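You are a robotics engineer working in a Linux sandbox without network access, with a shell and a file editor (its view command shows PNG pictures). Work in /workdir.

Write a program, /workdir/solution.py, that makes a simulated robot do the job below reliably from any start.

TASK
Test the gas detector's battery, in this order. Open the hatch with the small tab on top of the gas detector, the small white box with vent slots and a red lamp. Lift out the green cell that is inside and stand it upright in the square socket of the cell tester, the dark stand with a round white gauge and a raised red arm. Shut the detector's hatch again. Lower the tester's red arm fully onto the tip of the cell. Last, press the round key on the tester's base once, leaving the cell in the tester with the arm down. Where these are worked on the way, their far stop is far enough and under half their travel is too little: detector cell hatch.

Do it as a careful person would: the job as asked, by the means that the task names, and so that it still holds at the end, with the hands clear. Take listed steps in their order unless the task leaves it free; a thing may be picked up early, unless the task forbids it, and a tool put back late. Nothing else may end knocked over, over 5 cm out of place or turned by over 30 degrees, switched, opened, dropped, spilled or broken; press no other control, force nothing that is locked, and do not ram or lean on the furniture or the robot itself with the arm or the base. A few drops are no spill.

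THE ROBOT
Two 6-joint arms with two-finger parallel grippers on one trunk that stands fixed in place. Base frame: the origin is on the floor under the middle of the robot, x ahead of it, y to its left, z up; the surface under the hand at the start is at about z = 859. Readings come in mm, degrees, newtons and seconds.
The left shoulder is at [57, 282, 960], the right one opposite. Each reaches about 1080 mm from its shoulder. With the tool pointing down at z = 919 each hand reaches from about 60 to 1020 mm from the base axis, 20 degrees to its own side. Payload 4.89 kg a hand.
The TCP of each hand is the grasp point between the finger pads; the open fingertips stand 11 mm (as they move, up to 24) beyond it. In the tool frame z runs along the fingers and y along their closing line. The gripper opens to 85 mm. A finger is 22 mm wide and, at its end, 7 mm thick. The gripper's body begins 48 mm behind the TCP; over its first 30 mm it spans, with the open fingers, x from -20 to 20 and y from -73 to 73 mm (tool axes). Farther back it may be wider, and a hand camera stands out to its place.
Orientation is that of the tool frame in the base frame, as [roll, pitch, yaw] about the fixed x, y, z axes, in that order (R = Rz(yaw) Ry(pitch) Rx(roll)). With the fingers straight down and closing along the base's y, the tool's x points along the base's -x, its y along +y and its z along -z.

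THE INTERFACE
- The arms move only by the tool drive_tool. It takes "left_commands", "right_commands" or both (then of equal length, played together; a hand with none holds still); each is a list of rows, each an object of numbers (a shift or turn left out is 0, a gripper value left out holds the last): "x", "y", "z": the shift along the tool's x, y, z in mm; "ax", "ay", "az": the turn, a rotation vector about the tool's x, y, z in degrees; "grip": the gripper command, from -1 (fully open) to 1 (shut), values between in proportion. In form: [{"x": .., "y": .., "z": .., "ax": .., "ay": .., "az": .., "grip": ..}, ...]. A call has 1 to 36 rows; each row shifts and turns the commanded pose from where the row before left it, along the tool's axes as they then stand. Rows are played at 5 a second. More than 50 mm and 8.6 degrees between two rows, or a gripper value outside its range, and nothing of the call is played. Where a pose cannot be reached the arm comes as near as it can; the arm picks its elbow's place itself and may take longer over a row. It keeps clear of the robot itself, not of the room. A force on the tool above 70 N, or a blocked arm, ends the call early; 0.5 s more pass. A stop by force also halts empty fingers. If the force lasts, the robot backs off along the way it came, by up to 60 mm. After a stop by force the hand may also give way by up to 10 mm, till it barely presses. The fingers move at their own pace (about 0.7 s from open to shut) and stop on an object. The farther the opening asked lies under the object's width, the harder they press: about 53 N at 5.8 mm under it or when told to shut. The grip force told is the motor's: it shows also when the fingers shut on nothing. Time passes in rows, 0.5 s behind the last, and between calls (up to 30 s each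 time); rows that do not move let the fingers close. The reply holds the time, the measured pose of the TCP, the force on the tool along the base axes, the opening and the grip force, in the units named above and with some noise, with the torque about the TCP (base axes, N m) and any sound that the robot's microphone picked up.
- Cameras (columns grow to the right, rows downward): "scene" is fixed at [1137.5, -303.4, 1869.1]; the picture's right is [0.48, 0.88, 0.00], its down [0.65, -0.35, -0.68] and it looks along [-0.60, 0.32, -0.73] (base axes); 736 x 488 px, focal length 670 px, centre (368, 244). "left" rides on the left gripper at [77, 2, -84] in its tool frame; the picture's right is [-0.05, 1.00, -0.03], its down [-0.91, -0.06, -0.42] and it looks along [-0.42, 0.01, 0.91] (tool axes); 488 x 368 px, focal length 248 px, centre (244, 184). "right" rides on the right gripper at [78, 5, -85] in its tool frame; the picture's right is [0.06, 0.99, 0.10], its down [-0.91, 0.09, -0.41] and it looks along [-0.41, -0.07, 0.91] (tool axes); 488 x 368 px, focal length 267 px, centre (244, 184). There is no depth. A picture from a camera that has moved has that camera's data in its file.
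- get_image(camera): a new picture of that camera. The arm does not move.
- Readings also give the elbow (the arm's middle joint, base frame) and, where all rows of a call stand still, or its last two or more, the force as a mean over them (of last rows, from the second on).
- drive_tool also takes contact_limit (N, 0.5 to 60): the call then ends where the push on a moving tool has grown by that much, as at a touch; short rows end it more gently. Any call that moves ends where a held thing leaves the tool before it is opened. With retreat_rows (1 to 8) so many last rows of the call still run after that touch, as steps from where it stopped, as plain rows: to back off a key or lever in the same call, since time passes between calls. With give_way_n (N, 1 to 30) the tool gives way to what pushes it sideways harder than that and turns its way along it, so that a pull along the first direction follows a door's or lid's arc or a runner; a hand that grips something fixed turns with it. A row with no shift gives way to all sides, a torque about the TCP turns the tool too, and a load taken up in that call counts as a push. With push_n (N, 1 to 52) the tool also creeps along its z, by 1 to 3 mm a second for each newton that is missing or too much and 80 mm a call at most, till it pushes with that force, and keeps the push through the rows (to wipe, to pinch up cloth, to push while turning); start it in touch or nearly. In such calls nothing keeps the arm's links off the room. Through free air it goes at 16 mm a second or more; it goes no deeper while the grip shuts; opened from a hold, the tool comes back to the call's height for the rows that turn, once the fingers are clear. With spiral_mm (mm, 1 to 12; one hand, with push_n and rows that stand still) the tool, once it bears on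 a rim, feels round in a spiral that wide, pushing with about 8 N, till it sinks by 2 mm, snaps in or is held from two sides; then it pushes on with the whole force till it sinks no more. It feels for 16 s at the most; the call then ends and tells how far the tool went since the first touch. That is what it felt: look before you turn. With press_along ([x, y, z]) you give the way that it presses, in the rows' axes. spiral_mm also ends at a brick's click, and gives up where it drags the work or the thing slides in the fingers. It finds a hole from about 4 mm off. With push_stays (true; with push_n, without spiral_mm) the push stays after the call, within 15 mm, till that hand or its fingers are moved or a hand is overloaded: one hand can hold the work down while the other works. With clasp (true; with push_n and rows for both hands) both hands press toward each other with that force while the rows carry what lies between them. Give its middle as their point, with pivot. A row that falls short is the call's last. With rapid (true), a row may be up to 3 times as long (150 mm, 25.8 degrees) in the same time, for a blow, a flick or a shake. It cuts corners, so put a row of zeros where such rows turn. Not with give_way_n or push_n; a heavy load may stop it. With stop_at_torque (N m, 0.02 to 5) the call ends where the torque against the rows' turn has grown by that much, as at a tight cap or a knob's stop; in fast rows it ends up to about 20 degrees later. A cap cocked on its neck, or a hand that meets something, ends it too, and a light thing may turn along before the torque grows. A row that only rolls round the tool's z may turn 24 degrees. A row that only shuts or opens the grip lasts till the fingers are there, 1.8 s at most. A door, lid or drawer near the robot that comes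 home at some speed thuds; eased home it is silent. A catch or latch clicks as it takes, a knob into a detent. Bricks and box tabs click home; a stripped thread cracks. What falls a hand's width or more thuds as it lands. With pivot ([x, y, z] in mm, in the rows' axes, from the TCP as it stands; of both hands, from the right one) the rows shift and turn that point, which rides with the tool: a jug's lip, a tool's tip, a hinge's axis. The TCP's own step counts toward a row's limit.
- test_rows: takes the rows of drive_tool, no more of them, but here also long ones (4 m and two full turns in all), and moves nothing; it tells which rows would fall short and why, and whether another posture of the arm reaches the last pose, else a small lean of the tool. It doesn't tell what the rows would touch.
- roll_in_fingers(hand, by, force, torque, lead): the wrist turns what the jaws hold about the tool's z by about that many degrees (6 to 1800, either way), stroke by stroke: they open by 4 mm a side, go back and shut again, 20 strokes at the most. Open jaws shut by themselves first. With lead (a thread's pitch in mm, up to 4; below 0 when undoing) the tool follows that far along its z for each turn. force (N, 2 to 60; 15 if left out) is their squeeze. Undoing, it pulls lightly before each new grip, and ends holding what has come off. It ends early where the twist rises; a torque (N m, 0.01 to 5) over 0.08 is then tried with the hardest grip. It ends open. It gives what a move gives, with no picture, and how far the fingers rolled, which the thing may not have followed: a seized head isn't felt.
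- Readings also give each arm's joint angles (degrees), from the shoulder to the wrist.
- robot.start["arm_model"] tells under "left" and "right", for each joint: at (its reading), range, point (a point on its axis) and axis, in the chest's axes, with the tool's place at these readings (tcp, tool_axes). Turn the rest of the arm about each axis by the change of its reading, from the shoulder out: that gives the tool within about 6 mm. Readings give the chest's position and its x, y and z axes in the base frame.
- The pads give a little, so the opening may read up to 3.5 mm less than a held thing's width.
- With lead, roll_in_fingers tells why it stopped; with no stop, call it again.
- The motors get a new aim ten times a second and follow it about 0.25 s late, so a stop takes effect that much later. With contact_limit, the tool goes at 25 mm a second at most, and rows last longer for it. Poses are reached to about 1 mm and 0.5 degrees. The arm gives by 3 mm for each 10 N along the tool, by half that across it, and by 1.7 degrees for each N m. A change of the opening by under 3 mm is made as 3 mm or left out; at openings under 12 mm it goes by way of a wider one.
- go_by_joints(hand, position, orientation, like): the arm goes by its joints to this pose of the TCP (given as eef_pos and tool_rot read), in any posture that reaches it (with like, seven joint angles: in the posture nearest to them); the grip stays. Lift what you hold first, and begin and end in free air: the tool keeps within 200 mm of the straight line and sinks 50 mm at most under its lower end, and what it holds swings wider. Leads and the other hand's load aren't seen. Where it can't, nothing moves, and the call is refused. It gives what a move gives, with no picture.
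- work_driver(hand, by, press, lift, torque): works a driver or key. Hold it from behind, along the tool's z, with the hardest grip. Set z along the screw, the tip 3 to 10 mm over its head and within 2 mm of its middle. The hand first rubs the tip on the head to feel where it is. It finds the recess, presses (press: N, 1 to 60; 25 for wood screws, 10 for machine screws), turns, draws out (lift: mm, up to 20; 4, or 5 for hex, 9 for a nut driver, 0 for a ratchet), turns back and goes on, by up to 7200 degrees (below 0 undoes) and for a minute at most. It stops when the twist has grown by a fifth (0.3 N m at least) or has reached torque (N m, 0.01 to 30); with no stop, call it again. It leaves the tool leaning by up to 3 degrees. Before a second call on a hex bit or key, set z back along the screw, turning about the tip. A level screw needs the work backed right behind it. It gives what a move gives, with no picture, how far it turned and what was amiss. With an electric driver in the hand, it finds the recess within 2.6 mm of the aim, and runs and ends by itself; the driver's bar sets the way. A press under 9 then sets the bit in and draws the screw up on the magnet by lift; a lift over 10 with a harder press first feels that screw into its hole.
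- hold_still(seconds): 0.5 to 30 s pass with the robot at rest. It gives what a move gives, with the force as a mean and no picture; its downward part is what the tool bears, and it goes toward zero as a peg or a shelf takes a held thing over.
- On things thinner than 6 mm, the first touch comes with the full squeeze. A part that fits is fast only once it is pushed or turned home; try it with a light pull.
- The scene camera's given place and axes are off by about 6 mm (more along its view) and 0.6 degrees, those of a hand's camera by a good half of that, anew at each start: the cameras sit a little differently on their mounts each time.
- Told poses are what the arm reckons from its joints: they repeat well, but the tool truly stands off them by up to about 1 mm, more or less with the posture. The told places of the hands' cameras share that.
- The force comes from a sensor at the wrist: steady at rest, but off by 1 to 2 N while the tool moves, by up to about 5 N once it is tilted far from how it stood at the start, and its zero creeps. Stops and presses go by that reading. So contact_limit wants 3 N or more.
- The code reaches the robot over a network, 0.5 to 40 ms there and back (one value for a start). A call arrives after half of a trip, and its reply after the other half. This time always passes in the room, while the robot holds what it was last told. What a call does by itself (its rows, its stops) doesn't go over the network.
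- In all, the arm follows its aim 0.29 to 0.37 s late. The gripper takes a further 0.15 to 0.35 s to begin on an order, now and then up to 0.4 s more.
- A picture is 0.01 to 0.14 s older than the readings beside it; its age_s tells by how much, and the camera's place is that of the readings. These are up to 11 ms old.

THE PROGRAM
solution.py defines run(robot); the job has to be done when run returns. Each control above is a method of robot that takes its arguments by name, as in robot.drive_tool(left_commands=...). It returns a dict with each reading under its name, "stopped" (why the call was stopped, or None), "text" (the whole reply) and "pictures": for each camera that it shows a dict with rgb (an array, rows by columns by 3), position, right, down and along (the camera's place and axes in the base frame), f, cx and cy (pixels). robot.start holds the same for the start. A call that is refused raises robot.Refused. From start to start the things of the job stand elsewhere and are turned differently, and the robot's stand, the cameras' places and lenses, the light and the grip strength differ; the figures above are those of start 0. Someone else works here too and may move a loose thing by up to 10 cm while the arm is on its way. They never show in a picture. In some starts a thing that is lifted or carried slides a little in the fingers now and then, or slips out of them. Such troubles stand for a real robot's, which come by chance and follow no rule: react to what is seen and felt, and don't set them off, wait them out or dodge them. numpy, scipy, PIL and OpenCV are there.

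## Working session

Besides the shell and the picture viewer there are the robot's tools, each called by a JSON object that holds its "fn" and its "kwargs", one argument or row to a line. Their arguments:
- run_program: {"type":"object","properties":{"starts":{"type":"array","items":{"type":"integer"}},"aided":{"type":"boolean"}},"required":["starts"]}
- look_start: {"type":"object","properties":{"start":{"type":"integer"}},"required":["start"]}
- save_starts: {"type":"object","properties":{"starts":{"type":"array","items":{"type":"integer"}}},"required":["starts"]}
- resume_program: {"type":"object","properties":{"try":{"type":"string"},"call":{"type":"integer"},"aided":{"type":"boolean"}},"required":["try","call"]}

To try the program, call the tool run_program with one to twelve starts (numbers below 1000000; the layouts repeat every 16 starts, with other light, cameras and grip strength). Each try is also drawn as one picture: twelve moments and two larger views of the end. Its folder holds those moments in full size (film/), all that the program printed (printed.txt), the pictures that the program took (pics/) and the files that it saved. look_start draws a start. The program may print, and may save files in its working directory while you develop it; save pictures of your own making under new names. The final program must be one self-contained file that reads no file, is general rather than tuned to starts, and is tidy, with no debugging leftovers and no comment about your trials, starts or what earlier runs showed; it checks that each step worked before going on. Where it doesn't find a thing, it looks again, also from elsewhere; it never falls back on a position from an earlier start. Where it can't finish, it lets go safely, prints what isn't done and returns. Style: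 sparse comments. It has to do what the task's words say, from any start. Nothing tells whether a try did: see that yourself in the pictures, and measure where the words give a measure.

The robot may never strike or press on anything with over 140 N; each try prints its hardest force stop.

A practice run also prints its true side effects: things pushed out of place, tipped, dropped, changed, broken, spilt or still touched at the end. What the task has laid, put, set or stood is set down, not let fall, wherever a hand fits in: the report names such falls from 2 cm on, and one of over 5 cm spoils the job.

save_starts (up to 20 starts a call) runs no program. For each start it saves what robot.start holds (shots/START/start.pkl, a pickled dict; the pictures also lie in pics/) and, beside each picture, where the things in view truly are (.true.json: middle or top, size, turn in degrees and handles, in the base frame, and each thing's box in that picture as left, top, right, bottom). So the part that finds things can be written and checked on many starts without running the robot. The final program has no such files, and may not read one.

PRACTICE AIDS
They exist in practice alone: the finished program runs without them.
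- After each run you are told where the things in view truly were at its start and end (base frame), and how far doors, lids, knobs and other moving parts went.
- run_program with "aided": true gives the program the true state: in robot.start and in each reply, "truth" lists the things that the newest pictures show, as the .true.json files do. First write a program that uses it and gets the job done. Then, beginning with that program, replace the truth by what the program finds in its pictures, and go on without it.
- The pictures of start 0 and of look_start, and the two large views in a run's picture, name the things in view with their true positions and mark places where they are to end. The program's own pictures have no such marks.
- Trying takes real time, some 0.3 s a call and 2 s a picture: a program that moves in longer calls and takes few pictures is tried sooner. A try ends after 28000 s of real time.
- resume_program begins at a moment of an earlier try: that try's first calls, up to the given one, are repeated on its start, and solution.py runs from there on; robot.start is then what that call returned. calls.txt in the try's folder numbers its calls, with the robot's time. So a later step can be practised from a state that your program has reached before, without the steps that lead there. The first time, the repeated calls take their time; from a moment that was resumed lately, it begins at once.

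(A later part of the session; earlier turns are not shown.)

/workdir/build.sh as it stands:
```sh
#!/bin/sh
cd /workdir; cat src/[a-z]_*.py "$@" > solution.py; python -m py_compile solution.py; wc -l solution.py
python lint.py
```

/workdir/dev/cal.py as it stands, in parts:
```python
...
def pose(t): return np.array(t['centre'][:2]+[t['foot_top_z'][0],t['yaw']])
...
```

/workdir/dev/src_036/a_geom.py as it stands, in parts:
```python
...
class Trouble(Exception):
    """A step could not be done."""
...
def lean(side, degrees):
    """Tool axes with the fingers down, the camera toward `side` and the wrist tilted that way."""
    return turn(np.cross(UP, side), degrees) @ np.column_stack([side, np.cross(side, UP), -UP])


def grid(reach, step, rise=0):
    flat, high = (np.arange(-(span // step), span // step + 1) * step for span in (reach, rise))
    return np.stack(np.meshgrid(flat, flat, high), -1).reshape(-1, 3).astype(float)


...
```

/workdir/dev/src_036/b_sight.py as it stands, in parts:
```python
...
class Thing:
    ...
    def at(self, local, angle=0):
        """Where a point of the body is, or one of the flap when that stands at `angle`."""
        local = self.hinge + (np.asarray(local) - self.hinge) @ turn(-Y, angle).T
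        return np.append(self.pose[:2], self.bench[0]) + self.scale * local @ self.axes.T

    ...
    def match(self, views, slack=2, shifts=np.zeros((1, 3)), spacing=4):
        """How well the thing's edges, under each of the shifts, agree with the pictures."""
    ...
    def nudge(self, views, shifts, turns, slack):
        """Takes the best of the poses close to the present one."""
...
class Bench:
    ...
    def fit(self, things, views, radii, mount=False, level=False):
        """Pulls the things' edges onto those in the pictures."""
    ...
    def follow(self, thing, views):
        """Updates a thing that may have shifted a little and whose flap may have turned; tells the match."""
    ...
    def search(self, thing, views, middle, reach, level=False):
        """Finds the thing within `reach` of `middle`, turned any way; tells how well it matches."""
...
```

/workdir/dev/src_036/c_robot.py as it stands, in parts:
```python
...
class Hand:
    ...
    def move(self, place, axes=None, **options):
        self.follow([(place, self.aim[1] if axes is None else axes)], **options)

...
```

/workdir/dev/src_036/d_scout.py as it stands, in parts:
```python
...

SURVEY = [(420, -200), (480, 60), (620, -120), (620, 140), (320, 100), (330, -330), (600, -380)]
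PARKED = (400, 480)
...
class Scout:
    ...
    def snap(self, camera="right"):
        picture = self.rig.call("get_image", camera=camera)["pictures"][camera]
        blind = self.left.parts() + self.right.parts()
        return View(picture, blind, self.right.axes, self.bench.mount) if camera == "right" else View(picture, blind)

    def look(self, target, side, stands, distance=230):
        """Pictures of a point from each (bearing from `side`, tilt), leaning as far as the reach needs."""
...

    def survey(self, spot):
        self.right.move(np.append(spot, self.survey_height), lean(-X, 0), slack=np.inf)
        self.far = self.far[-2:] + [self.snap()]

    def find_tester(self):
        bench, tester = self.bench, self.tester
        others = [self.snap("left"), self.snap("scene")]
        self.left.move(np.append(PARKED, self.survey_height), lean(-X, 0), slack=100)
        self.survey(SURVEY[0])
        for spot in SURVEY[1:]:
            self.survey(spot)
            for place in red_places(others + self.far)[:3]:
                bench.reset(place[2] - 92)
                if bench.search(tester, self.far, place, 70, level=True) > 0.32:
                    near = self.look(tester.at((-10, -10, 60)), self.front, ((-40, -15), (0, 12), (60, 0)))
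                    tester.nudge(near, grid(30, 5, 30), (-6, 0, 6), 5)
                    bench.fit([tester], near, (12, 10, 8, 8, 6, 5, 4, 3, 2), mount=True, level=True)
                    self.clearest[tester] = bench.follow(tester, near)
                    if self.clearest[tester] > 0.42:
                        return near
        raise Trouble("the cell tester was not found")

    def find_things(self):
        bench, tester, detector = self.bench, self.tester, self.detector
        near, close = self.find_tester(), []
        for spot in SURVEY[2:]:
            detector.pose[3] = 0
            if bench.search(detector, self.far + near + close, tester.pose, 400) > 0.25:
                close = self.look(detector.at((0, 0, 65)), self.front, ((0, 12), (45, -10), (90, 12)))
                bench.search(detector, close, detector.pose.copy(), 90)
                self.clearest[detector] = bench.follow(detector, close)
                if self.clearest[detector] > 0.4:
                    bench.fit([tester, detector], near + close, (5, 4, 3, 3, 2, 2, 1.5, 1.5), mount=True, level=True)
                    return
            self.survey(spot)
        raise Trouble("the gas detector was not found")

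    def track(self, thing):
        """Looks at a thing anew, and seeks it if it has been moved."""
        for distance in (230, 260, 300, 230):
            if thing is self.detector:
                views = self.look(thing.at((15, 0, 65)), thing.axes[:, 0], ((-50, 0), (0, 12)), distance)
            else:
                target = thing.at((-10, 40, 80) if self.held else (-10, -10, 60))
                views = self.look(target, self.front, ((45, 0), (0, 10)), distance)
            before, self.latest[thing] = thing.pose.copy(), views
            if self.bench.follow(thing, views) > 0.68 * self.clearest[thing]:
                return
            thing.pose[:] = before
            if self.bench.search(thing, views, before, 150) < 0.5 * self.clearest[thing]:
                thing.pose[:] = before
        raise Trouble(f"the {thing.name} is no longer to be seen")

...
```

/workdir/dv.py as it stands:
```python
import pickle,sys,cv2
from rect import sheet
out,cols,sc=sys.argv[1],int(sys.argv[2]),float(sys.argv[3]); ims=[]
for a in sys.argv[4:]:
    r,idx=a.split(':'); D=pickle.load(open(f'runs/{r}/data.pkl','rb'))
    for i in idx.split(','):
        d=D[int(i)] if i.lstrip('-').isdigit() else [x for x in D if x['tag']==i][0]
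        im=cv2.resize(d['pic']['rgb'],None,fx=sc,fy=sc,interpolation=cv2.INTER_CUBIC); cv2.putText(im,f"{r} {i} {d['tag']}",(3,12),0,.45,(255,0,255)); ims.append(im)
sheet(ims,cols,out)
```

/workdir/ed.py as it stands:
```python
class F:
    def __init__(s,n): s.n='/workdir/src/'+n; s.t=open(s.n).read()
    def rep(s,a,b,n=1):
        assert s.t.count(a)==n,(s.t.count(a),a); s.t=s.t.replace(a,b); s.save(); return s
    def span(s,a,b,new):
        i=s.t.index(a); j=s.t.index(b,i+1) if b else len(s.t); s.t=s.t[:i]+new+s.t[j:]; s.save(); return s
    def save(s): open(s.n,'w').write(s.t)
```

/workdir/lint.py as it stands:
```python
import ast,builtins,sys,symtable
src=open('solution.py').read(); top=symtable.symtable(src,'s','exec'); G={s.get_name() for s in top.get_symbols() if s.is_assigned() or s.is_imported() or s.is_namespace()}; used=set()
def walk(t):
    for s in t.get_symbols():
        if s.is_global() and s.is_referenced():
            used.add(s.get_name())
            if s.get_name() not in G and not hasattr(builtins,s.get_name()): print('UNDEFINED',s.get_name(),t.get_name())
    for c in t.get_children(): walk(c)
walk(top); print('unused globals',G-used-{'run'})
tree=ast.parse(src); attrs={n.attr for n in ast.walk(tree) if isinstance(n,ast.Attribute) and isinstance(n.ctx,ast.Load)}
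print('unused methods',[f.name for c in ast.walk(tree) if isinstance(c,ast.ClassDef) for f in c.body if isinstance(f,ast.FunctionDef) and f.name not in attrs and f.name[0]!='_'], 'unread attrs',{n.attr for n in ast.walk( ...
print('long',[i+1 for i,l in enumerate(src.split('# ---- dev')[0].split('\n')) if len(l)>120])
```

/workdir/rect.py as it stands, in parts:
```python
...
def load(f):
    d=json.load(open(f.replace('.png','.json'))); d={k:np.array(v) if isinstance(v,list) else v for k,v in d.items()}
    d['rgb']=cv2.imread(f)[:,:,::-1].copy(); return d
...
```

{"fn": "run_program", "kwargs": {
  "starts": [31250],
  "aided": true
}}

```text
start 31250: the program ran to its end; ended at 264 s after 235 calls; force stops 0; side effects: none; picture: runs/037_start31250/film.png
truly, at the start (base frame, mm): detector cell hatch middle [434.0, 82.0, 911.0], turned to -0.0 degrees (shut 0.0, open 130.0); tester bay top [438.0, -97.0, 853.0], turned -73.0 degrees; tester contact arm middle [426.0, -57.0, 924.0], turned to 120.0 degrees (shut 0.0, open 120.0); cell test key middle [452.0, -143.0, 856.0], slid to -0.0 (shut 0.0, open 3.0); ink pad middle [644.0, 146.0, 845.0], turned -87.0 degrees; detector test key middle [450.0, 137.0, 923.0], slid to -0.0 (shut 0.0, open 3.0); cell tester middle [467.0, -107.0, 884.0], turned -73.0 degrees; cleaned stamp middle [553.0, 63.0, 872.0], turned -94.0 degrees; door key card middle [554.0, -413.0, 840.0], turned -91.0 degrees; gas detector middle [444.0, 117.0, 879.0], turned -106.0 degrees; door key card middle [616.0, -414.0, 840.0], turned -88.0 degrees; wrapped lavender soap middle [554.0, -512.0, 847.0], turned -89.0 degrees; door key card middle [685.0, -415.0, 840.0], turned -89.0 degrees; changeover card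 middle [575.0, -36.0, 840.0], turned -86.0 degrees; wrapped lavender soap middle [616.0, -512.0, 847.0], turned -88.0 degrees; guest shower gel bottle middle [553.0, -571.0, 880.0], turned -90.0 degrees
truly, at the end (base frame, mm): detector cell hatch middle [433.0, 77.0, 911.0], turned to -0.0 degrees (shut 0.0, open 130.0); rechargeable cell middle [438.0, -98.0, 877.0], turned 28.0 degrees; tester bay top [439.0, -97.0, 853.0], turned -73.0 degrees; tester contact arm middle [437.0, -91.0, 903.0], turned to -0.0 degrees (shut 0.0, open 120.0); cell test key middle [452.0, -143.0, 856.0], slid to -0.0 (shut 0.0, open 3.0); cell tester middle [467.0, -107.0, 884.0], turned -73.0 degrees; detector test key middle [448.0, 133.0, 923.0], slid to -0.0 (shut 0.0, open 3.0); changeover card middle [575.0, -36.0, 840.0], turned -86.0 degrees; gas detector middle [442.0, 113.0, 879.0], turned -105.0 degrees; cleaned stamp middle [553.0, 63.0, 872.0], turned -94.0 degrees; shampoo drawer middle [477.0, -24.0, 691.0], slid to 0.0 (shut 0.0, open 379.0); door key card middle [554.0, -413.0, 840.0], turned -91.0 degrees; ink pad middle [644.0, 146.0, 845.0], turned -87.0 degrees; door key card middle [616.0, -414.0, 840.0], turned -88.0 degrees
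truly, parts that move: detector cell hatch turns from 0 (shut) to 130 (open) degrees: -0 at the start, -0 to 130 on the way, -0 at the end; tester contact arm turns from 0 (shut) to 120 (open) degrees: 120 at the start, -0 to 120 on the way, -0 at the end; cell test key slides from 0 (shut) to 3 (open) mm: -0 at the start, -0 to 2.9 on the way, -0 at the end; detector test key slides from 0 (shut) to 3 (open) mm: -0 at the start, -0 to -0 on the way, -0 at the end; charger contact bar turns from 0 (shut) to 110 (open) degrees: -0 at the start, -0 to -0 on the way, -0 at the end; shampoo drawer slides from 0 (shut) to 379 (open) mm: 0 at the start, 0 to 0 on the way, 0 at the end; soaps drawer slides from 0 (shut) to 379 (open) mm: 0 at the start, 0 to 0 on the way, 0 at the end
The cell has been tested.
```

```bash
cd /workdir && cp dev/solution_036.py solution.py; grep "^   follow\|^   search\|^   area" runs/037_start31250/log.txt | sed 's/ state.*\( [^ ]*  *[^ ]*  *[^ ]*  *[^ ]* *\]\).*/\1/; s/cell tester/T/; s/gas detector/D/' | grep -v area; grep "^   area" runs/037_start31250/log.txt | sed 's/ state.*//' | tr -d '\n'; echo; python - <<'E'
import pickle
D=pickle.load(open('/workdir/runs/037_start31250/data.pkl','rb'))
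print([(i,d['cam'][0],d['tag'].replace('find_things','F').replace('find_tester','T')[-14:]) for i,d in enumerate(D[:18])])
print([round(d['truth']['detector cell hatch']['now']) for d in D if d['cam']=='scene'])
E
ls runs/*/data.pkl | sed 's/runs.//; s/.data.pkl//' | tr '\n' ' '; ls runs/036_start83206/pics/*.png | xargs -n1 basename | head -34 | tr '\n' ' '
```

```text
   search T -> 0.31   0. ]
   search T -> 0.17   0. ]
   search T -> 0.23   0. ]
   search T -> 0.21   0. ]
   search T -> 0.46   0. ]
   follow T -> 0.6   0. ]
   follow D -> 0.14 -107.1   13.3]
   follow D -> 0.19    3.9]
   follow D -> 0.23 -105.3   20.4]
   follow D -> 0.23 -105.2   66.3]
   follow D -> 0.24 113.2 -103.9  134.6]
   follow D -> 0.27  -104.5  134.1]
   follow T -> 0.55  -104.5  134.1]
   follow D -> 0.22 113.1 -103.9  128.8]
   follow D -> 0.2    57.3]
   follow D -> 0.18    7.9]
   follow D -> 0.16    2.7]
   follow T -> 0.57    2.7]
   follow T -> 0.56    2.7]
   area  -> 36.43   area  -> 16.48   area  -> 36.43   area  -> 16.48   area  -> 50.88   area  -> 104.19   area  -> 50.88   area  -> 104.19
[(0, 'r', ''), (1, 'l', 'F/T'), (2, 's', 'F/T'), (3, 'r', 'F/T/survey'), (4, 'r', 'F/T/survey'), (5, 'r', 'F/T/survey'), (6, 'r', 'F/T/survey'), (7, 'r', 'F/T/survey'), (8, 'r', 'F/T/look'), (9, 'r', 'F/T/look'), (10, 'r', 'F/T/look'), (11, 'r', 'F/look'), (12, 'r', 'F/look'), (13, 'r', 'F/look'), (14, 'r', 'ack/track/look'), (15, 'r', 'ack/track/look'), (16, 'l', 'en_hatch/track'), (17, 's', 'en_hatch/track')]
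[0, 0, 20, 64, 130, 130, 130, 58, 5, 0]
009_start0 009_start1 009_start12 009_start13 009_start15 009_start3 009_start7 009_start8 018_start0 018_start15 018_start5 018_start7 019_start13 019_start15 019_start5 019_start7 020_start101 020_start102 020_start103 020_start104 020_start106 020_start107 020_start109 020_start110 020_start111 020_start96 020_start97 020_start98 021_start128 021_start135 022_start128 022_start135 023_start129 023_start130 023_start131 023_start132 023_start133 023_start134 023_start135 023_start136 023_start137 023_start140 023_start141 023_start143 024_start135 024_start143 024_start15 025_start200 025_start201 025_start202 025_start203 025_start204 025_start205 026_start200 026_start201 026_start202 026_start203 026_start204 027_start135 027_start15 027_start200 027_start201 027_start202 027_start203 027_start204 027_start205 028_start135 028_start200 028_start202 028_start204 029_start135 029_start200 029_start202 029_start203 029_start204 029_start205 030_start200 030_start202 030_start204 030_start205 033_start18503 033_start4327 033_start650001 033_start901122 035_start15 035_start18503 035_start650001 037_start31250 000_left.png 000_right.png 000_scene.png 001_right.png 002_left.png 003_scene.png 006_right.png 009_right.png 013_right.png 016_right.png 020_right.png 026_right.png 037_right.png 045_right.png 048_right.png 052_right.png 055_right.png 059_right.png 066_right.png 100_right.png 103_right.png 116_right.png 119_right.png 132_right.png 135_right.png 139_right.png 142_right.png 152_right.png 160_right.png 163_right.png 166_right.png 170_right.png 183_right.png 186_right.png xargs: basename: terminated by signal 13
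```

```bash
cd /workdir && python - <<'E'
from ed import F
F('d_scout.py').span('''    def find_things(self):''','''    def track(self''','''    def look_round_detector(self):
        return self.look(self.detector.at((0, 0, 65)), self.front, ((0, 12), (45, -10), (90, 12)))

    def find_detector(self, near):
        bench, detector, close = self.bench, self.detector, []
        for spot in SURVEY[2:]:
            detector.pose[3] = 0
            if bench.search(detector, self.far + near + close, self.tester.pose, 400) > 0.25:
                close = self.look_round_detector()
                bench.search(detector, close, detector.pose.copy(), 90)
                if bench.follow(detector, close) > 0.4:
                    return close
            self.survey(spot)
        return None

    def find_detector_from_left(self):
        """The left hand's camera points the detector out where glare leaves little of it in the right one's."""
        tester, detector, views = self.tester, self.detector, []
        for offset in ((-40, 110, 230), (-90, 290, 230)):
            self.left.move(tester.at((0, 0, 0)) + offset, lean(-X, 0), slack=np.inf)
            views.append(self.snap("left"))
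        self.park_left()
        detector.pose[3] = 0
        if self.bench.search(detector, views, tester.pose, 400) < 0.3:
            raise Trouble("the gas detector was not found")
        close = self.look_round_detector()
        detector.nudge(close, grid(10, 2), (-3, 0, 3), 2)
        return close

    def find_things(self):
        near = self.find_tester()
        close = self.find_detector(near) or self.find_detector_from_left()
        self.bench.fit([self.tester, self.detector], near + close, (5, 4, 3, 3, 2, 2, 1.5, 1.5), mount=True, level=True)
        self.clearest[self.detector] = self.detector.match(close)[0]

''')
F('d_scout.py').rep('''        self.left.move(np.append(PARKED, self.survey_height), lean(-X, 0), slack=100)
        self.survey(SURVEY[0])''','''        self.park_left()
        self.survey(SURVEY[0])''')
F('d_scout.py').rep('''    def survey(self, spot):''','''    def park_left(self):
        self.left.move(np.append(PARKED, self.survey_height), lean(-X, 0), slack=100)

    def survey(self, spot):''')
E
./build.sh dev/wrap.py
```

```text
1183 solution.py
unused globals {'sys'}
unused methods [] unread attrs set()
long []
```

{"fn": "run_program", "kwargs": {
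  "starts": [31250,83206,48],
  "aided": true
}}

```text
start 31250: the program ran to its end; ended at 422 s after 288 calls; force stops 0; side effects: none; picture: runs/038_start31250/film.png
truly, at the start (base frame, mm): detector cell hatch middle [434.0, 82.0, 911.0], turned to -0.0 degrees (shut 0.0, open 130.0); tester bay top [438.0, -97.0, 853.0], turned -73.0 degrees; tester contact arm middle [426.0, -57.0, 924.0], turned to 120.0 degrees (shut 0.0, open 120.0); cell test key middle [452.0, -143.0, 856.0], slid to -0.0 (shut 0.0, open 3.0); ink pad middle [644.0, 146.0, 845.0], turned -87.0 degrees; detector test key middle [450.0, 137.0, 923.0], slid to -0.0 (shut 0.0, open 3.0); cell tester middle [467.0, -107.0, 884.0], turned -73.0 degrees; cleaned stamp middle [553.0, 63.0, 872.0], turned -94.0 degrees; door key card middle [554.0, -413.0, 840.0], turned -91.0 degrees; gas detector middle [444.0, 117.0, 879.0], turned -106.0 degrees; door key card middle [616.0, -414.0, 840.0], turned -88.0 degrees; wrapped lavender soap middle [554.0, -512.0, 847.0], turned -89.0 degrees; door key card middle [685.0, -415.0, 840.0], turned -89.0 degrees; changeover card middle [575.0, -36.0, 840.0], turned -86.0 degrees; wrapped lavender soap middle [616.0, -512.0, 847.0], turned -88.0 degrees; guest shower gel bottle middle [553.0, -571.0, 880.0], turned -90.0 degrees
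truly, at the end (base frame, mm): detector cell hatch middle [432.0, 79.0, 911.0], turned to -0.0 degrees (shut 0.0, open 130.0); rechargeable cell middle [439.0, -98.0, 877.0], turned 16.0 degrees; tester bay top [439.0, -97.0, 853.0], turned -73.0 degrees; tester contact arm middle [437.0, -92.0, 903.0], turned to -0.0 degrees (shut 0.0, open 120.0); cell test key middle [453.0, -143.0, 856.0], slid to -0.0 (shut 0.0, open 3.0); cell tester middle [468.0, -107.0, 884.0], turned -73.0 degrees; detector test key middle [448.0, 135.0, 923.0], slid to -0.0 (shut 0.0, open 3.0); changeover card middle [575.0, -36.0, 840.0], turned -86.0 degrees; gas detector middle [442.0, 115.0, 879.0], turned -106.0 degrees; cleaned stamp middle [553.0, 63.0, 872.0], turned -94.0 degrees; shampoo drawer middle [477.0, -24.0, 691.0], slid to 0.0 (shut 0.0, open 379.0); door key card middle [554.0, -413.0, 840.0], turned -91.0 degrees; ink pad middle [644.0, 146.0, 845.0], turned -87.0 degrees; door key card middle [616.0, -414.0, 840.0], turned -88.0 degrees
truly, parts that move: detector cell hatch turns from 0 (shut) to 130 (open) degrees: -0 at the start, -0 to 130 on the way, -0 at the end; tester contact arm turns from 0 (shut) to 120 (open) degrees: 120 at the start, -0 to 120 on the way, -0 at the end; cell test key slides from 0 (shut) to 3 (open) mm: -0 at the start, -0 to 2.9 on the way, -0 at the end; detector test key slides from 0 (shut) to 3 (open) mm: -0 at the start, -0 to -0 on the way, -0 at the end; charger contact bar turns from 0 (shut) to 110 (open) degrees: -0 at the start, -0 to -0 on the way, -0 at the end; shampoo drawer slides from 0 (shut) to 379 (open) mm: 0 at the start, 0 to 0 on the way, 0 at the end; card write key slides from 0 (shut) to 3 (open) mm: -0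 at the start, -0 to -0 on the way, -0 at the end; flat number dial turns from 0 (shut) to 180 (open) degrees: 60 at the start, 60 to 60 on the way, 60 at the end
The cell has been tested.

start 83206: the program ran to its end; ended at 304 s after 229 calls; force stops 0; side effects: none; picture: runs/038_start83206/film.png
truly, at the start (base frame, mm): detector cell hatch middle [613.0, 94.0, 933.0], turned to -0.0 degrees (shut 0.0, open 130.0); tester bay top [623.0, -63.0, 870.0], turned -92.0 degrees; tester contact arm middle [624.0, -18.0, 947.0], turned to 120.0 degrees (shut 0.0, open 120.0); cell test key middle [621.0, -114.0, 874.0], slid to -0.0 (shut 0.0, open 3.0); detector test key middle [633.0, 153.0, 946.0], slid to -0.0 (shut 0.0, open 3.0); cell tester middle [648.0, -83.0, 905.0], turned -92.0 degrees; gas detector middle [626.0, 131.0, 899.0], turned -109.0 degrees; door key card middle [717.0, -442.0, 857.0], turned -95.0 degrees; cleaned stamp middle [749.0, 71.0, 891.0], turned -98.0 degrees; door key card middle [783.0, -447.0, 857.0], turned -91.0 degrees; changeover card middle [766.0, -38.0, 856.0], turned -90.0 degrees; wrapped lavender soap middle [712.0, -548.0, 879.0], turned -93.0 degrees; door key card middle [851.0, -452.0, 857.0], turned -93.0 degrees
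truly, at the end (base frame, mm): detector cell hatch middle [611.0, 91.0, 933.0], turned to -0.0 degrees (shut 0.0, open 130.0); rechargeable cell middle [620.0, -63.0, 896.0], turned 12.0 degrees; tester bay top [621.0, -63.0, 870.0], turned -91.0 degrees; tester contact arm middle [621.0, -57.0, 925.0], turned to -0.0 degrees (shut 0.0, open 120.0); cell test key middle [620.0, -115.0, 874.0], slid to -0.0 (shut 0.0, open 3.0); cell tester middle [647.0, -83.0, 905.0], turned -91.0 degrees; detector test key middle [632.0, 151.0, 946.0], slid to -0.0 (shut 0.0, open 3.0); gas detector middle [624.0, 129.0, 899.0], turned -109.0 degrees; changeover card middle [766.0, -38.0, 856.0], turned -90.0 degrees; cleaned stamp middle [749.0, 71.0, 891.0], turned -98.0 degrees; ink pad middle [847.0, 155.0, 862.0], turned -91.0 degrees
truly, parts that move: detector cell hatch turns from 0 (shut) to 130 (open) degrees: -0 at the start, -0 to 130 on the way, -0 at the end; tester contact arm turns from 0 (shut) to 120 (open) degrees: 120 at the start, -0 to 120 on the way, -0 at the end; cell test key slides from 0 (shut) to 3 (open) mm: -0 at the start, -0 to 3.1 on the way, -0 at the end; detector test key slides from 0 (shut) to 3 (open) mm: -0 at the start, -0 to -0 on the way, -0 at the end; charger contact bar turns from 0 (shut) to 110 (open) degrees: -0 at the start, -0 to -0 on the way, -0 at the end; flat number dial turns from 0 (shut) to 180 (open) degrees: 60 at the start, 60 to 60 on the way, 60 at the end
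The cell has been tested.

start 48: the program ran to its end; ended at 246 s after 203 calls; force stops 0; side effects: none; picture: runs/038_start48/film.png
truly, at the start (base frame, mm): detector cell hatch middle [482.0, 86.0, 938.0], turned to -0.0 degrees (shut 0.0, open 130.0); tester bay top [588.0, -61.0, 874.0], turned -54.0 degrees; tester contact arm middle [562.0, -25.0, 953.0], turned to 116.3 degrees (shut 0.0, open 120.0); cell test key middle [620.0, -103.0, 877.0], slid to -0.0 (shut 0.0, open 3.0); detector test key middle [436.0, 130.0, 951.0], slid to -0.0 (shut 0.0, open 3.0); gas detector middle [453.0, 114.0, 903.0], turned -44.0 degrees; cleaned stamp middle [568.0, 147.0, 895.0], turned -51.0 degrees; ink pad middle [577.0, 282.0, 865.0], turned -44.0 degrees; changeover card middle [662.0, 80.0, 859.0], turned -43.0 degrees; cell tester middle [622.0, -61.0, 909.0], turned -54.0 degrees
truly, at the end (base frame, mm): detector cell hatch middle [484.0, 83.0, 938.0], turned to -0.0 degrees (shut 0.0, open 130.0); rechargeable cell middle [587.0, -61.0, 900.0], turned 48.0 degrees; tester bay top [588.0, -61.0, 874.0], turned -54.0 degrees; tester contact arm middle [584.0, -56.0, 929.0], turned to -0.0 degrees (shut 0.0, open 120.0); cell test key middle [619.0, -103.0, 877.0], slid to -0.0 (shut 0.0, open 3.0); detector test key middle [438.0, 128.0, 951.0], slid to -0.0 (shut 0.0, open 3.0); cell tester middle [622.0, -61.0, 909.0], turned -54.0 degrees; gas detector middle [455.0, 112.0, 903.0], turned -44.0 degrees; ink pad middle [577.0, 282.0, 865.0], turned -44.0 degrees; cleaned stamp middle [568.0, 147.0, 895.0], turned -51.0 degrees; changeover card middle [662.0, 80.0, 859.0], turned -43.0 degrees
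truly, parts that move: detector cell hatch turns from 0 (shut) to 130 (open) degrees: -0 at the start, -0 to 130 on the way, -0 at the end; tester contact arm turns from 0 (shut) to 120 (open) degrees: 116.3 at the start, -0 to 116.3 on the way, -0 at the end; cell test key slides from 0 (shut) to 3 (open) mm: -0 at the start, -0 to 3.2 on the way, -0 at the end; detector test key slides from 0 (shut) to 3 (open) mm: -0 at the start, -0 to -0 on the way, -0 at the end; charger contact bar turns from 0 (shut) to 110 (open) degrees: -0 at the start, -0 to -0 on the way, -0 at the end
The cell has been tested.
```

```bash
cd /workdir && ./build.sh >/dev/null; cat > sc.py <<'E'
import re,sys
for r in sys.argv[1:]:
    out=[]
    for l in open(f'/workdir/runs/{r}/log.txt'):
        m=re.match(r'   (follow|search) (cell|gas) \w+ -> ([-\d.]+) state \[(.*)\]',l)
        if m:
            x=[float(v) for v in m.group(4).split()]; p=x[8:12] if m.group(2)=='cell' else x[12:]
            out.append('%s%s %s(%s)'%(m.group(1)[0],'T' if m.group(2)=='cell' else 'D',m.group(3),','.join('%.0f'%v for v in p)))
    print(r,' '.join(out),'\n')
E
python sc.py 038_start31250 038_start83206 038_start48; python dv.py pics/a.png 3 1 038_start83206:4,5,6 038_start31250:19,20,21
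```

```text
038_start31250 sT 0.26(469,-95,292,117) sT 0.17(468,-98,295,119) sT 0.22(481,-81,281,120) sT 0.21(465,-98,288,117) sT 0.5(465,-106,287,123) fT 0.59(467,-106,287,121) sD 0.23(866,-311,97,-0) sD 0.22(869,-311,90,-2) sD 0.25(869,-312,90,-8) sD 0.17(843,-349,1,-10) fD 0.16(843,-351,-3,17) sD 0.15(557,316,82,4) sD 0.31(864,314,26,3) sD 0.16(830,323,17,5) fD 0.19(833,321,20,1) sD 0.48(447,113,253,6) fD 0.2(443,115,254,19) fD 0.24(442,115,255,63) fD 0.29(442,115,255,134) fD 0.25(443,115,255,134) fT 0.54(467,-106,287,122) fD 0.23(443,115,255,134) fD 0.2(443,115,254,57) fD 0.18(443,115,254,7) fD 0.18(442,116,255,8) fD 0.19(442,115,255,3) fT 0.53(467,-106,287,1) fT 0.54(468,-106,287,0) 

038_start83206 sT 0.57(650,-80,269,118) fT 0.61(648,-82,269,120) sD 0.49(1025,-204,86,6) sD 0.26(1017,-205,88,9) fD 0.25(1017,-205,88,6) sD 0.46(626,129,250,-2) sD 0.62(625,132,251,-0) fD 0.62(625,132,251,-0) fD 0.48(624,130,251,16) fD 0.5(624,129,251,66) fD 0.47(624,130,251,130) fD 0.51(624,130,251,130) fT 0.57(647,-83,269,121) fD 0.51(624,130,251,130) fD 0.49(624,129,251,60) fD 0.5(624,129,251,3) fD 0.52(624,130,251,0) fT 0.58(647,-83,269,1) fT 0.58(646,-83,269,1) 

038_start48 sT 0.57(623,-57,306,116) fT 0.61(622,-60,307,116) sD 0.52(451,114,316,-2) sD 0.59(452,114,316,-1) fD 0.6(452,114,316,-0) fD 0.58(454,112,316,17) fD 0.53(454,112,316,66) fD 0.53(454,112,316,130) fD 0.54(454,112,316,130) fT 0.57(622,-60,306,116) fD 0.54(454,112,316,130) fD 0.56(454,112,316,57) fD 0.56(454,112,316,4) fD 0.56(454,112,316,0) fT 0.57(622,-60,306,2) fT 0.57(621,-60,306,2) 
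```

View /workdir/pics/a.png

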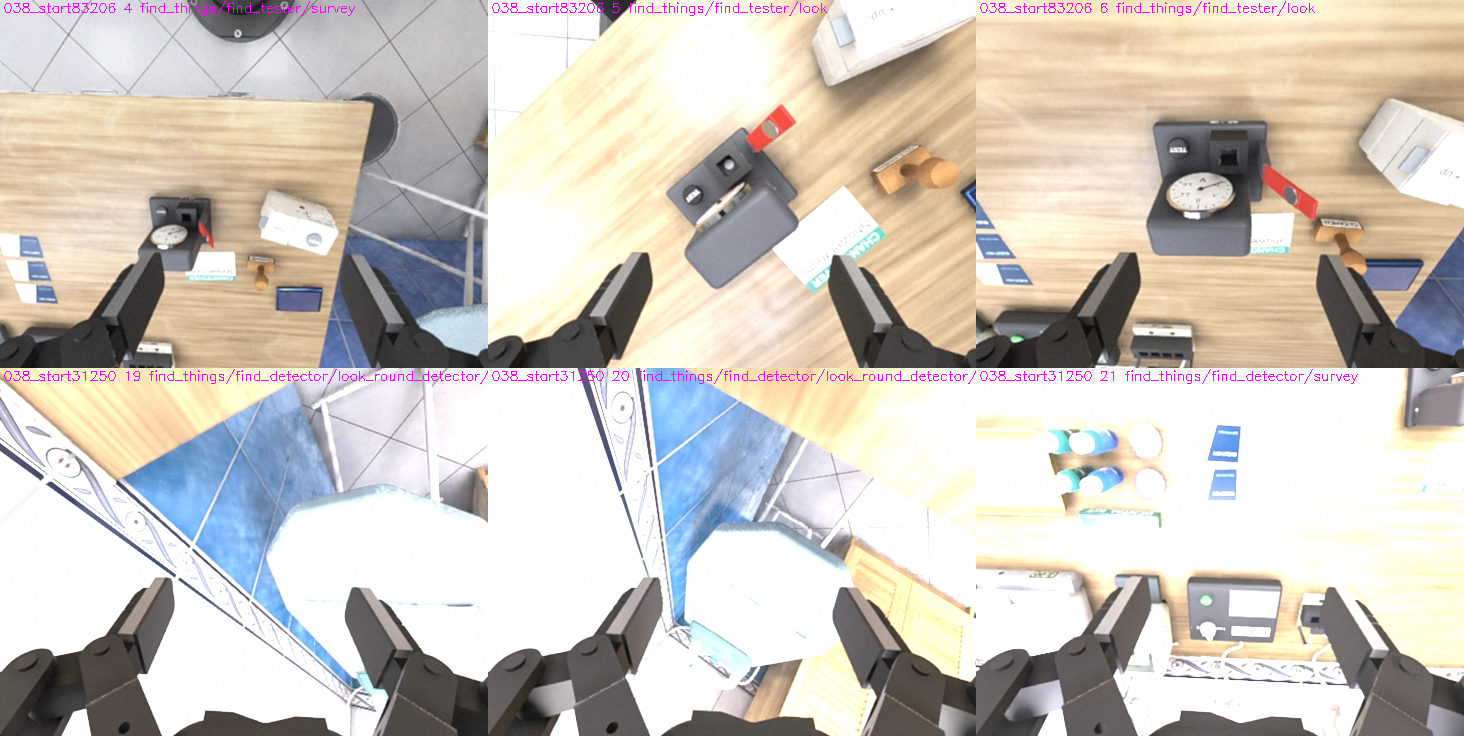

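```bash
cd /workdir && python - <<'E'
from ed import F
F('d_scout.py').rep('''        for spot in SURVEY[2:]:
            detector.pose[3] = 0
            if bench.search(detector, self.far + near + close, self.tester.pose, 400) > 0.25:''','''        for reach, offset in ((250, (-60, 200)), (250, (-160, 0)), (330, (-60, -220))):
            detector.pose[3] = 0
            if bench.search(detector, self.far + near + close, self.tester.pose, reach) > 0.25:''')
F('d_scout.py').rep('''            self.survey(spot)
        return None''','''            self.survey(self.tester.pose[:2] + offset)
        return None''')
F('d_scout.py').rep('''SURVEY = [(420, -200), (480, 60), (620, -120), (620, 140), (320, 100), (330, -330), (600, -380)]''','''SURVEY = [(420, -200), (480, 60), (340, -60), (330, -330), (600, -380), (620, -120), (620, 140), (320, 100)]''')
E
sed -n '/def park_left/,/def track/p' src/d_scout.py; ./build.sh dev/wrap.py
```

```text
    def park_left(self):
        self.left.move(np.append(PARKED, self.survey_height), lean(-X, 0), slack=100)

    def survey(self, spot):
        self.right.move(np.append(spot, self.survey_height), lean(-X, 0), slack=np.inf)
        self.far = self.far[-2:] + [self.snap()]

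    def find_tester(self):
        bench, tester = self.bench, self.tester
        others = [self.snap("left"), self.snap("scene")]
        self.park_left()
        self.survey(SURVEY[0])
        for spot in SURVEY[1:]:
            self.survey(spot)
            for place in red_places(others + self.far)[:3]:
                bench.reset(place[2] - 92)
                if bench.search(tester, self.far, place, 70, level=True) > 0.32:
                    near = self.look(tester.at((-10, -10, 60)), self.front, ((-40, -15), (0, 12), (60, 0)))
                    tester.nudge(near, grid(30, 5, 30), (-6, 0, 6), 5)
                    bench.fit([tester], near, (12, 10, 8, 8, 6, 5, 4, 3, 2), mount=True, level=True)
                    self.clearest[tester] = bench.follow(tester, near)
                    if self.clearest[tester] > 0.42:
                        return near
        raise Trouble("the cell tester was not found")

    def look_round_detector(self):
        return self.look(self.detector.at((0, 0, 65)), self.front, ((0, 12), (45, -10), (90, 12)))

    def find_detector(self, near):
        bench, detector, close = self.bench, self.detector, []
        for reach, offset in ((250, (-60, 200)), (250, (-160, 0)), (330, (-60, -220))):
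            detector.pose[3] = 0
            if bench.search(detector, self.far + near + close, self.tester.pose, reach) > 0.25:
                close = self.look_round_detector()
                bench.search(detector, close, detector.pose.copy(), 90)
                if bench.follow(detector, close) > 0.4:
                    return close
            self.survey(self.tester.pose[:2] + offset)
        return None

    def find_detector_from_left(self):
        """The left hand's camera points the detector out where glare leaves little of it in the right one's."""
        tester, detector, views = self.tester, self.detector, []
        for offset in ((-40, 110, 230), (-90, 290, 230)):
            self.left.move(tester.at((0, 0, 0)) + offset, lean(-X, 0), slack=np.inf)
            views.append(self.snap("left"))
        self.park_left()
        detector.pose[3] = 0
        if self.bench.search(detector, views, tester.pose, 400) < 0.3:
            raise Trouble("the gas detector was not found")
        close = self.look_round_detector()
        detector.nudge(close, grid(10, 2), (-3, 0, 3), 2)
        return close

    def find_things(self):
        near = self.find_tester()
        close = self.find_detector(near) or self.find_detector_from_left()
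        self.bench.fit([self.tester, self.detector], near + close, (5, 4, 3, 3, 2, 2, 1.5, 1.5), mount=True, level=True)
        self.clearest[self.detector] = self.detector.match(close)[0]

    def track(self, thing):
1183 solution.py
unused globals {'sys'}
unused methods [] unread attrs set()
long []
```

```bash
cd /workdir && ./build.sh && wc -l solution.py && tail -30 solution.py && grep -n "reach" src/d_scout.py
```

```text
1135 solution.py
unused globals set()
unused methods [] unread attrs set()
long []
1135 solution.py
        clicks, rest = self.rig.clicks, right.force
        right.move(place + 2 * UP)
        pressed = right.press(clicks, rest, 1.5, 24)
        right.lift(120)
        return pressed

    def press_key(self):
        clicks = self.rig.clicks
        # Only the approach is tried again: the key is to be pressed once.
        self.achieve(self.tester, self.push_key, lambda pressed: pressed is not None, 3)
        if self.rig.clicks == clicks:
            raise Trouble("no click came from the key")
        if self.tester.angle > 6:
            raise Trouble("the red arm did not stay down")


def run(robot):
    job = Job(robot)
    steps = [("finding the things", job.find_things), ("opening the hatch", job.open_hatch),
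             ("standing the cell in the tester", job.move_cell), ("shutting the hatch", job.shut_hatch),
             ("lowering the red arm", job.lower_arm), ("pressing the key", job.press_key)]
    for i, (_, step) in enumerate(steps):
        try:
            step()
        except Trouble as trouble:
            print(f"Stopped, as {trouble}. Not done: {', '.join(name for name, _ in steps[i:])}.")
            break
    else:
        print("The cell has been tested.")
    job.stand_clear()
34:        """The right hand's way to a pose over the tops of the things, or None if it is out of reach."""
42:            if self.right.reaches(poses):
49:            raise Trouble("the place is out of the right hand's reach")
60:        """Pictures of a point from each (bearing from `side`, tilt), leaning as far as the reach needs."""
103:        for reach, offset in ((250, (-60, 200)), (250, (-160, 0)), (330, (-60, -220))):
105:            if bench.search(detector, self.far + near + close, self.tester.pose, reach) > 0.25:
```

```bash
cd /workdir && cat src/d_scout.py
```

```text
# ---------------------------------------------------------------- getting about and looking

SURVEY = [(420, -200), (480, 60), (340, -60), (330, -330), (600, -380), (620, -120), (620, 140), (320, 100)]
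PARKED = (400, 480)
RIGHT_BASE = np.array([60, -420, 0])
BEFORE_TESTER = (10, -115, 0)


class Scout:
    """Finds the things with the right hand's camera and keeps track of them."""

    def __init__(self, robot):
        self.rig, self.bench = Rig(robot), Bench()
        self.left, self.right = self.rig.left, self.rig.right
        self.tester, self.detector = self.bench.tester, self.bench.detector
        self.survey_height = (self.left.place[2] + self.right.place[2]) / 2 + 30
        self.held, self.clearest, self.latest = None, {}, {}
        first = self.snap()
        self.far = [first]
        self.lens, self.gaze = (first.eye - self.right.place) @ first.tool, first.axes[:, 2] @ first.tool

    @property
    def scale(self):
        return self.tester.scale

    @property
    def front(self):
        """The way that the tester's gauge faces."""
        return -self.tester.axes[:, 1]

    def route(self, place, axes):
        """The right hand's way to a pose over the tops of the things, or None if it is out of reach."""
        def over(point, inward):
            rise = max(self.bench.level[0] + 140 * self.scale + (55 if self.held else 32) - point[2], 0)
            return point + rise * UP + inward * rise * unit((RIGHT_BASE - point) * (1, 1, 0))

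        start, start_axes = self.right.aim
        for inward in (0, 0.7):
            poses = [(over(start, inward), start_axes), (over(place, inward), axes), (place, axes)]
            if self.right.reaches(poses):
                return poses
        return None

    def travel(self, place, axes, opening=None, poses=None):
        poses = poses or self.route(place, axes)
        if not poses:
            raise Trouble("the place is out of the right hand's reach")
        self.right.follow(poses, opening=opening)
        if opening is not None and abs(self.right.width - opening) > 3:
            self.right.grip(opening)

    def snap(self, camera="right"):
        picture = self.rig.call("get_image", camera=camera)["pictures"][camera]
        blind = self.left.parts() + self.right.parts()
        return View(picture, blind, self.right.axes, self.bench.mount) if camera == "right" else View(picture, blind)

    def look(self, target, side, stands, distance=230):
        """Pictures of a point from each (bearing from `side`, tilt), leaning as far as the reach needs."""
        views = []
        for bearing, tilt in stands:
            for extra in range(0, 41, 8):
                axes = turn(np.cross(UP, RIGHT_BASE - target), extra) @ lean(turn(UP, bearing) @ side, tilt)
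                place = target - axes @ (self.lens + distance * self.gaze)
                poses = self.route(place, axes)
                if poses:
                    self.travel(place, axes, None if self.held else OPEN, poses)
                    views.append(self.snap())
                    break
        return views

    def park_left(self):
        self.left.move(np.append(PARKED, self.survey_height), lean(-X, 0), slack=100)

    def survey(self, spot):
        self.right.move(np.append(spot, self.survey_height), lean(-X, 0), slack=np.inf)
        self.far = self.far[-2:] + [self.snap()]

    def find_tester(self):
        bench, tester = self.bench, self.tester
        others = [self.snap("left"), self.snap("scene")]
        self.park_left()
        self.survey(SURVEY[0])
        for spot in SURVEY[1:]:
            self.survey(spot)
            for place in red_places(others + self.far)[:3]:
                bench.reset(place[2] - 92)
                if bench.search(tester, self.far, place, 70, level=True) > 0.32:
                    near = self.look(tester.at((-10, -10, 60)), self.front, ((-40, -15), (0, 12), (60, 0)))
                    tester.nudge(near, grid(30, 5, 30), (-6, 0, 6), 5)
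                    bench.fit([tester], near, (12, 10, 8, 8, 6, 5, 4, 3, 2), mount=True, level=True)
                    self.clearest[tester] = bench.follow(tester, near)
                    if self.clearest[tester] > 0.42:
                        return near
        raise Trouble("the cell tester was not found")

    def look_round_detector(self):
        return self.look(self.detector.at((0, 0, 65)), self.front, ((0, 12), (45, -10), (90, 12)))

    def find_detector(self, near):
        bench, detector, close = self.bench, self.detector, []
        for reach, offset in ((250, (-60, 200)), (250, (-160, 0)), (330, (-60, -220))):
            detector.pose[3] = 0
            if bench.search(detector, self.far + near + close, self.tester.pose, reach) > 0.25:
                close = self.look_round_detector()
                bench.search(detector, close, detector.pose.copy(), 90)
                if bench.follow(detector, close) > 0.4:
                    return close
            self.survey(self.tester.pose[:2] + offset)
        return None

    def find_detector_from_left(self):
        """The left hand's camera points the detector out where glare leaves little of it in the right one's."""
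        tester, detector, views = self.tester, self.detector, []
        for offset in ((-40, 110, 230), (-90, 290, 230)):
            self.left.move(tester.at((0, 0, 0)) + offset, lean(-X, 0), slack=np.inf)
            views.append(self.snap("left"))
        self.park_left()
        detector.pose[3] = 0
        if self.bench.search(detector, views, tester.pose, 400) < 0.3:
            raise Trouble("the gas detector was not found")
        close = self.look_round_detector()
        detector.nudge(close, grid(10, 2), (-3, 0, 3), 2)
        return close

    def find_things(self):
        near = self.find_tester()
        close = self.find_detector(near) or self.find_detector_from_left()
        self.bench.fit([self.tester, self.detector], near + close, (5, 4, 3, 3, 2, 2, 1.5, 1.5), mount=True, level=True)
        self.clearest[self.detector] = self.detector.match(close)[0]

    def track(self, thing):
        """Looks at a thing anew, and seeks it if it has been moved."""
        for distance in (230, 260, 300, 230):
            if thing is self.detector:
                views = self.look(thing.at((15, 0, 65)), thing.axes[:, 0], ((-50, 0), (0, 12)), distance)
            else:
                target = thing.at((-10, 40, 80) if self.held else (-10, -10, 60))
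                views = self.look(target, self.front, ((45, 0), (0, 10)), distance)
            before, self.latest[thing] = thing.pose.copy(), views
            if self.bench.follow(thing, views) > 0.68 * self.clearest[thing]:
                return
            thing.pose[:] = before
            if self.bench.search(thing, views, before, 150) < 0.5 * self.clearest[thing]:
                thing.pose[:] = before
        raise Trouble(f"the {thing.name} is no longer to be seen")

    def glance(self, thing):
        """Makes sure from where the hand is that the thing has stayed in its place."""
        shifts = grid(16, 2)
        merits = thing.match([self.snap()], 2, shifts)
        if merits.max() < 0.5 * self.clearest[thing] or np.linalg.norm(shifts[merits.argmax()]) > 3:
            raise Trouble(f"the {thing.name} has been moved")

    def cell_stands_in(self, thing, seat):
        """Whether the latest pictures show green just over the seat and none beside it."""
        close, wide = (sum(view.area(is_green, thing.at(seat + 30 * UP), radius) for view in self.latest[thing])
                       for radius in (13, 24))
        return close > 8 and wide < 1.2 * close + 3

    def seek_cell(self):
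        """A fallen cell, sought all round the tester, or None."""
        for spot in (BEFORE_TESTER, (-170, -110, 0), (-130, 70, 0), (110, 40, 0)):
            target = self.tester.at(spot) + 27 * UP
            for view in self.look(target, self.front, ((0, -10),), 360):
                rated = [(-np.linalg.norm(place - target), place) for place in green_places(view, target[2])]
                for place in distinct([pair for pair in rated if pair[0] > -220], 40)[:2]:
                    views = self.look(place, self.front, ((-50, -20), (0, 0), (60, -20)), 280)
                    cell = fallen_cell(views, place, self.scale)
                    if cell:
                        return cell
        return None
```

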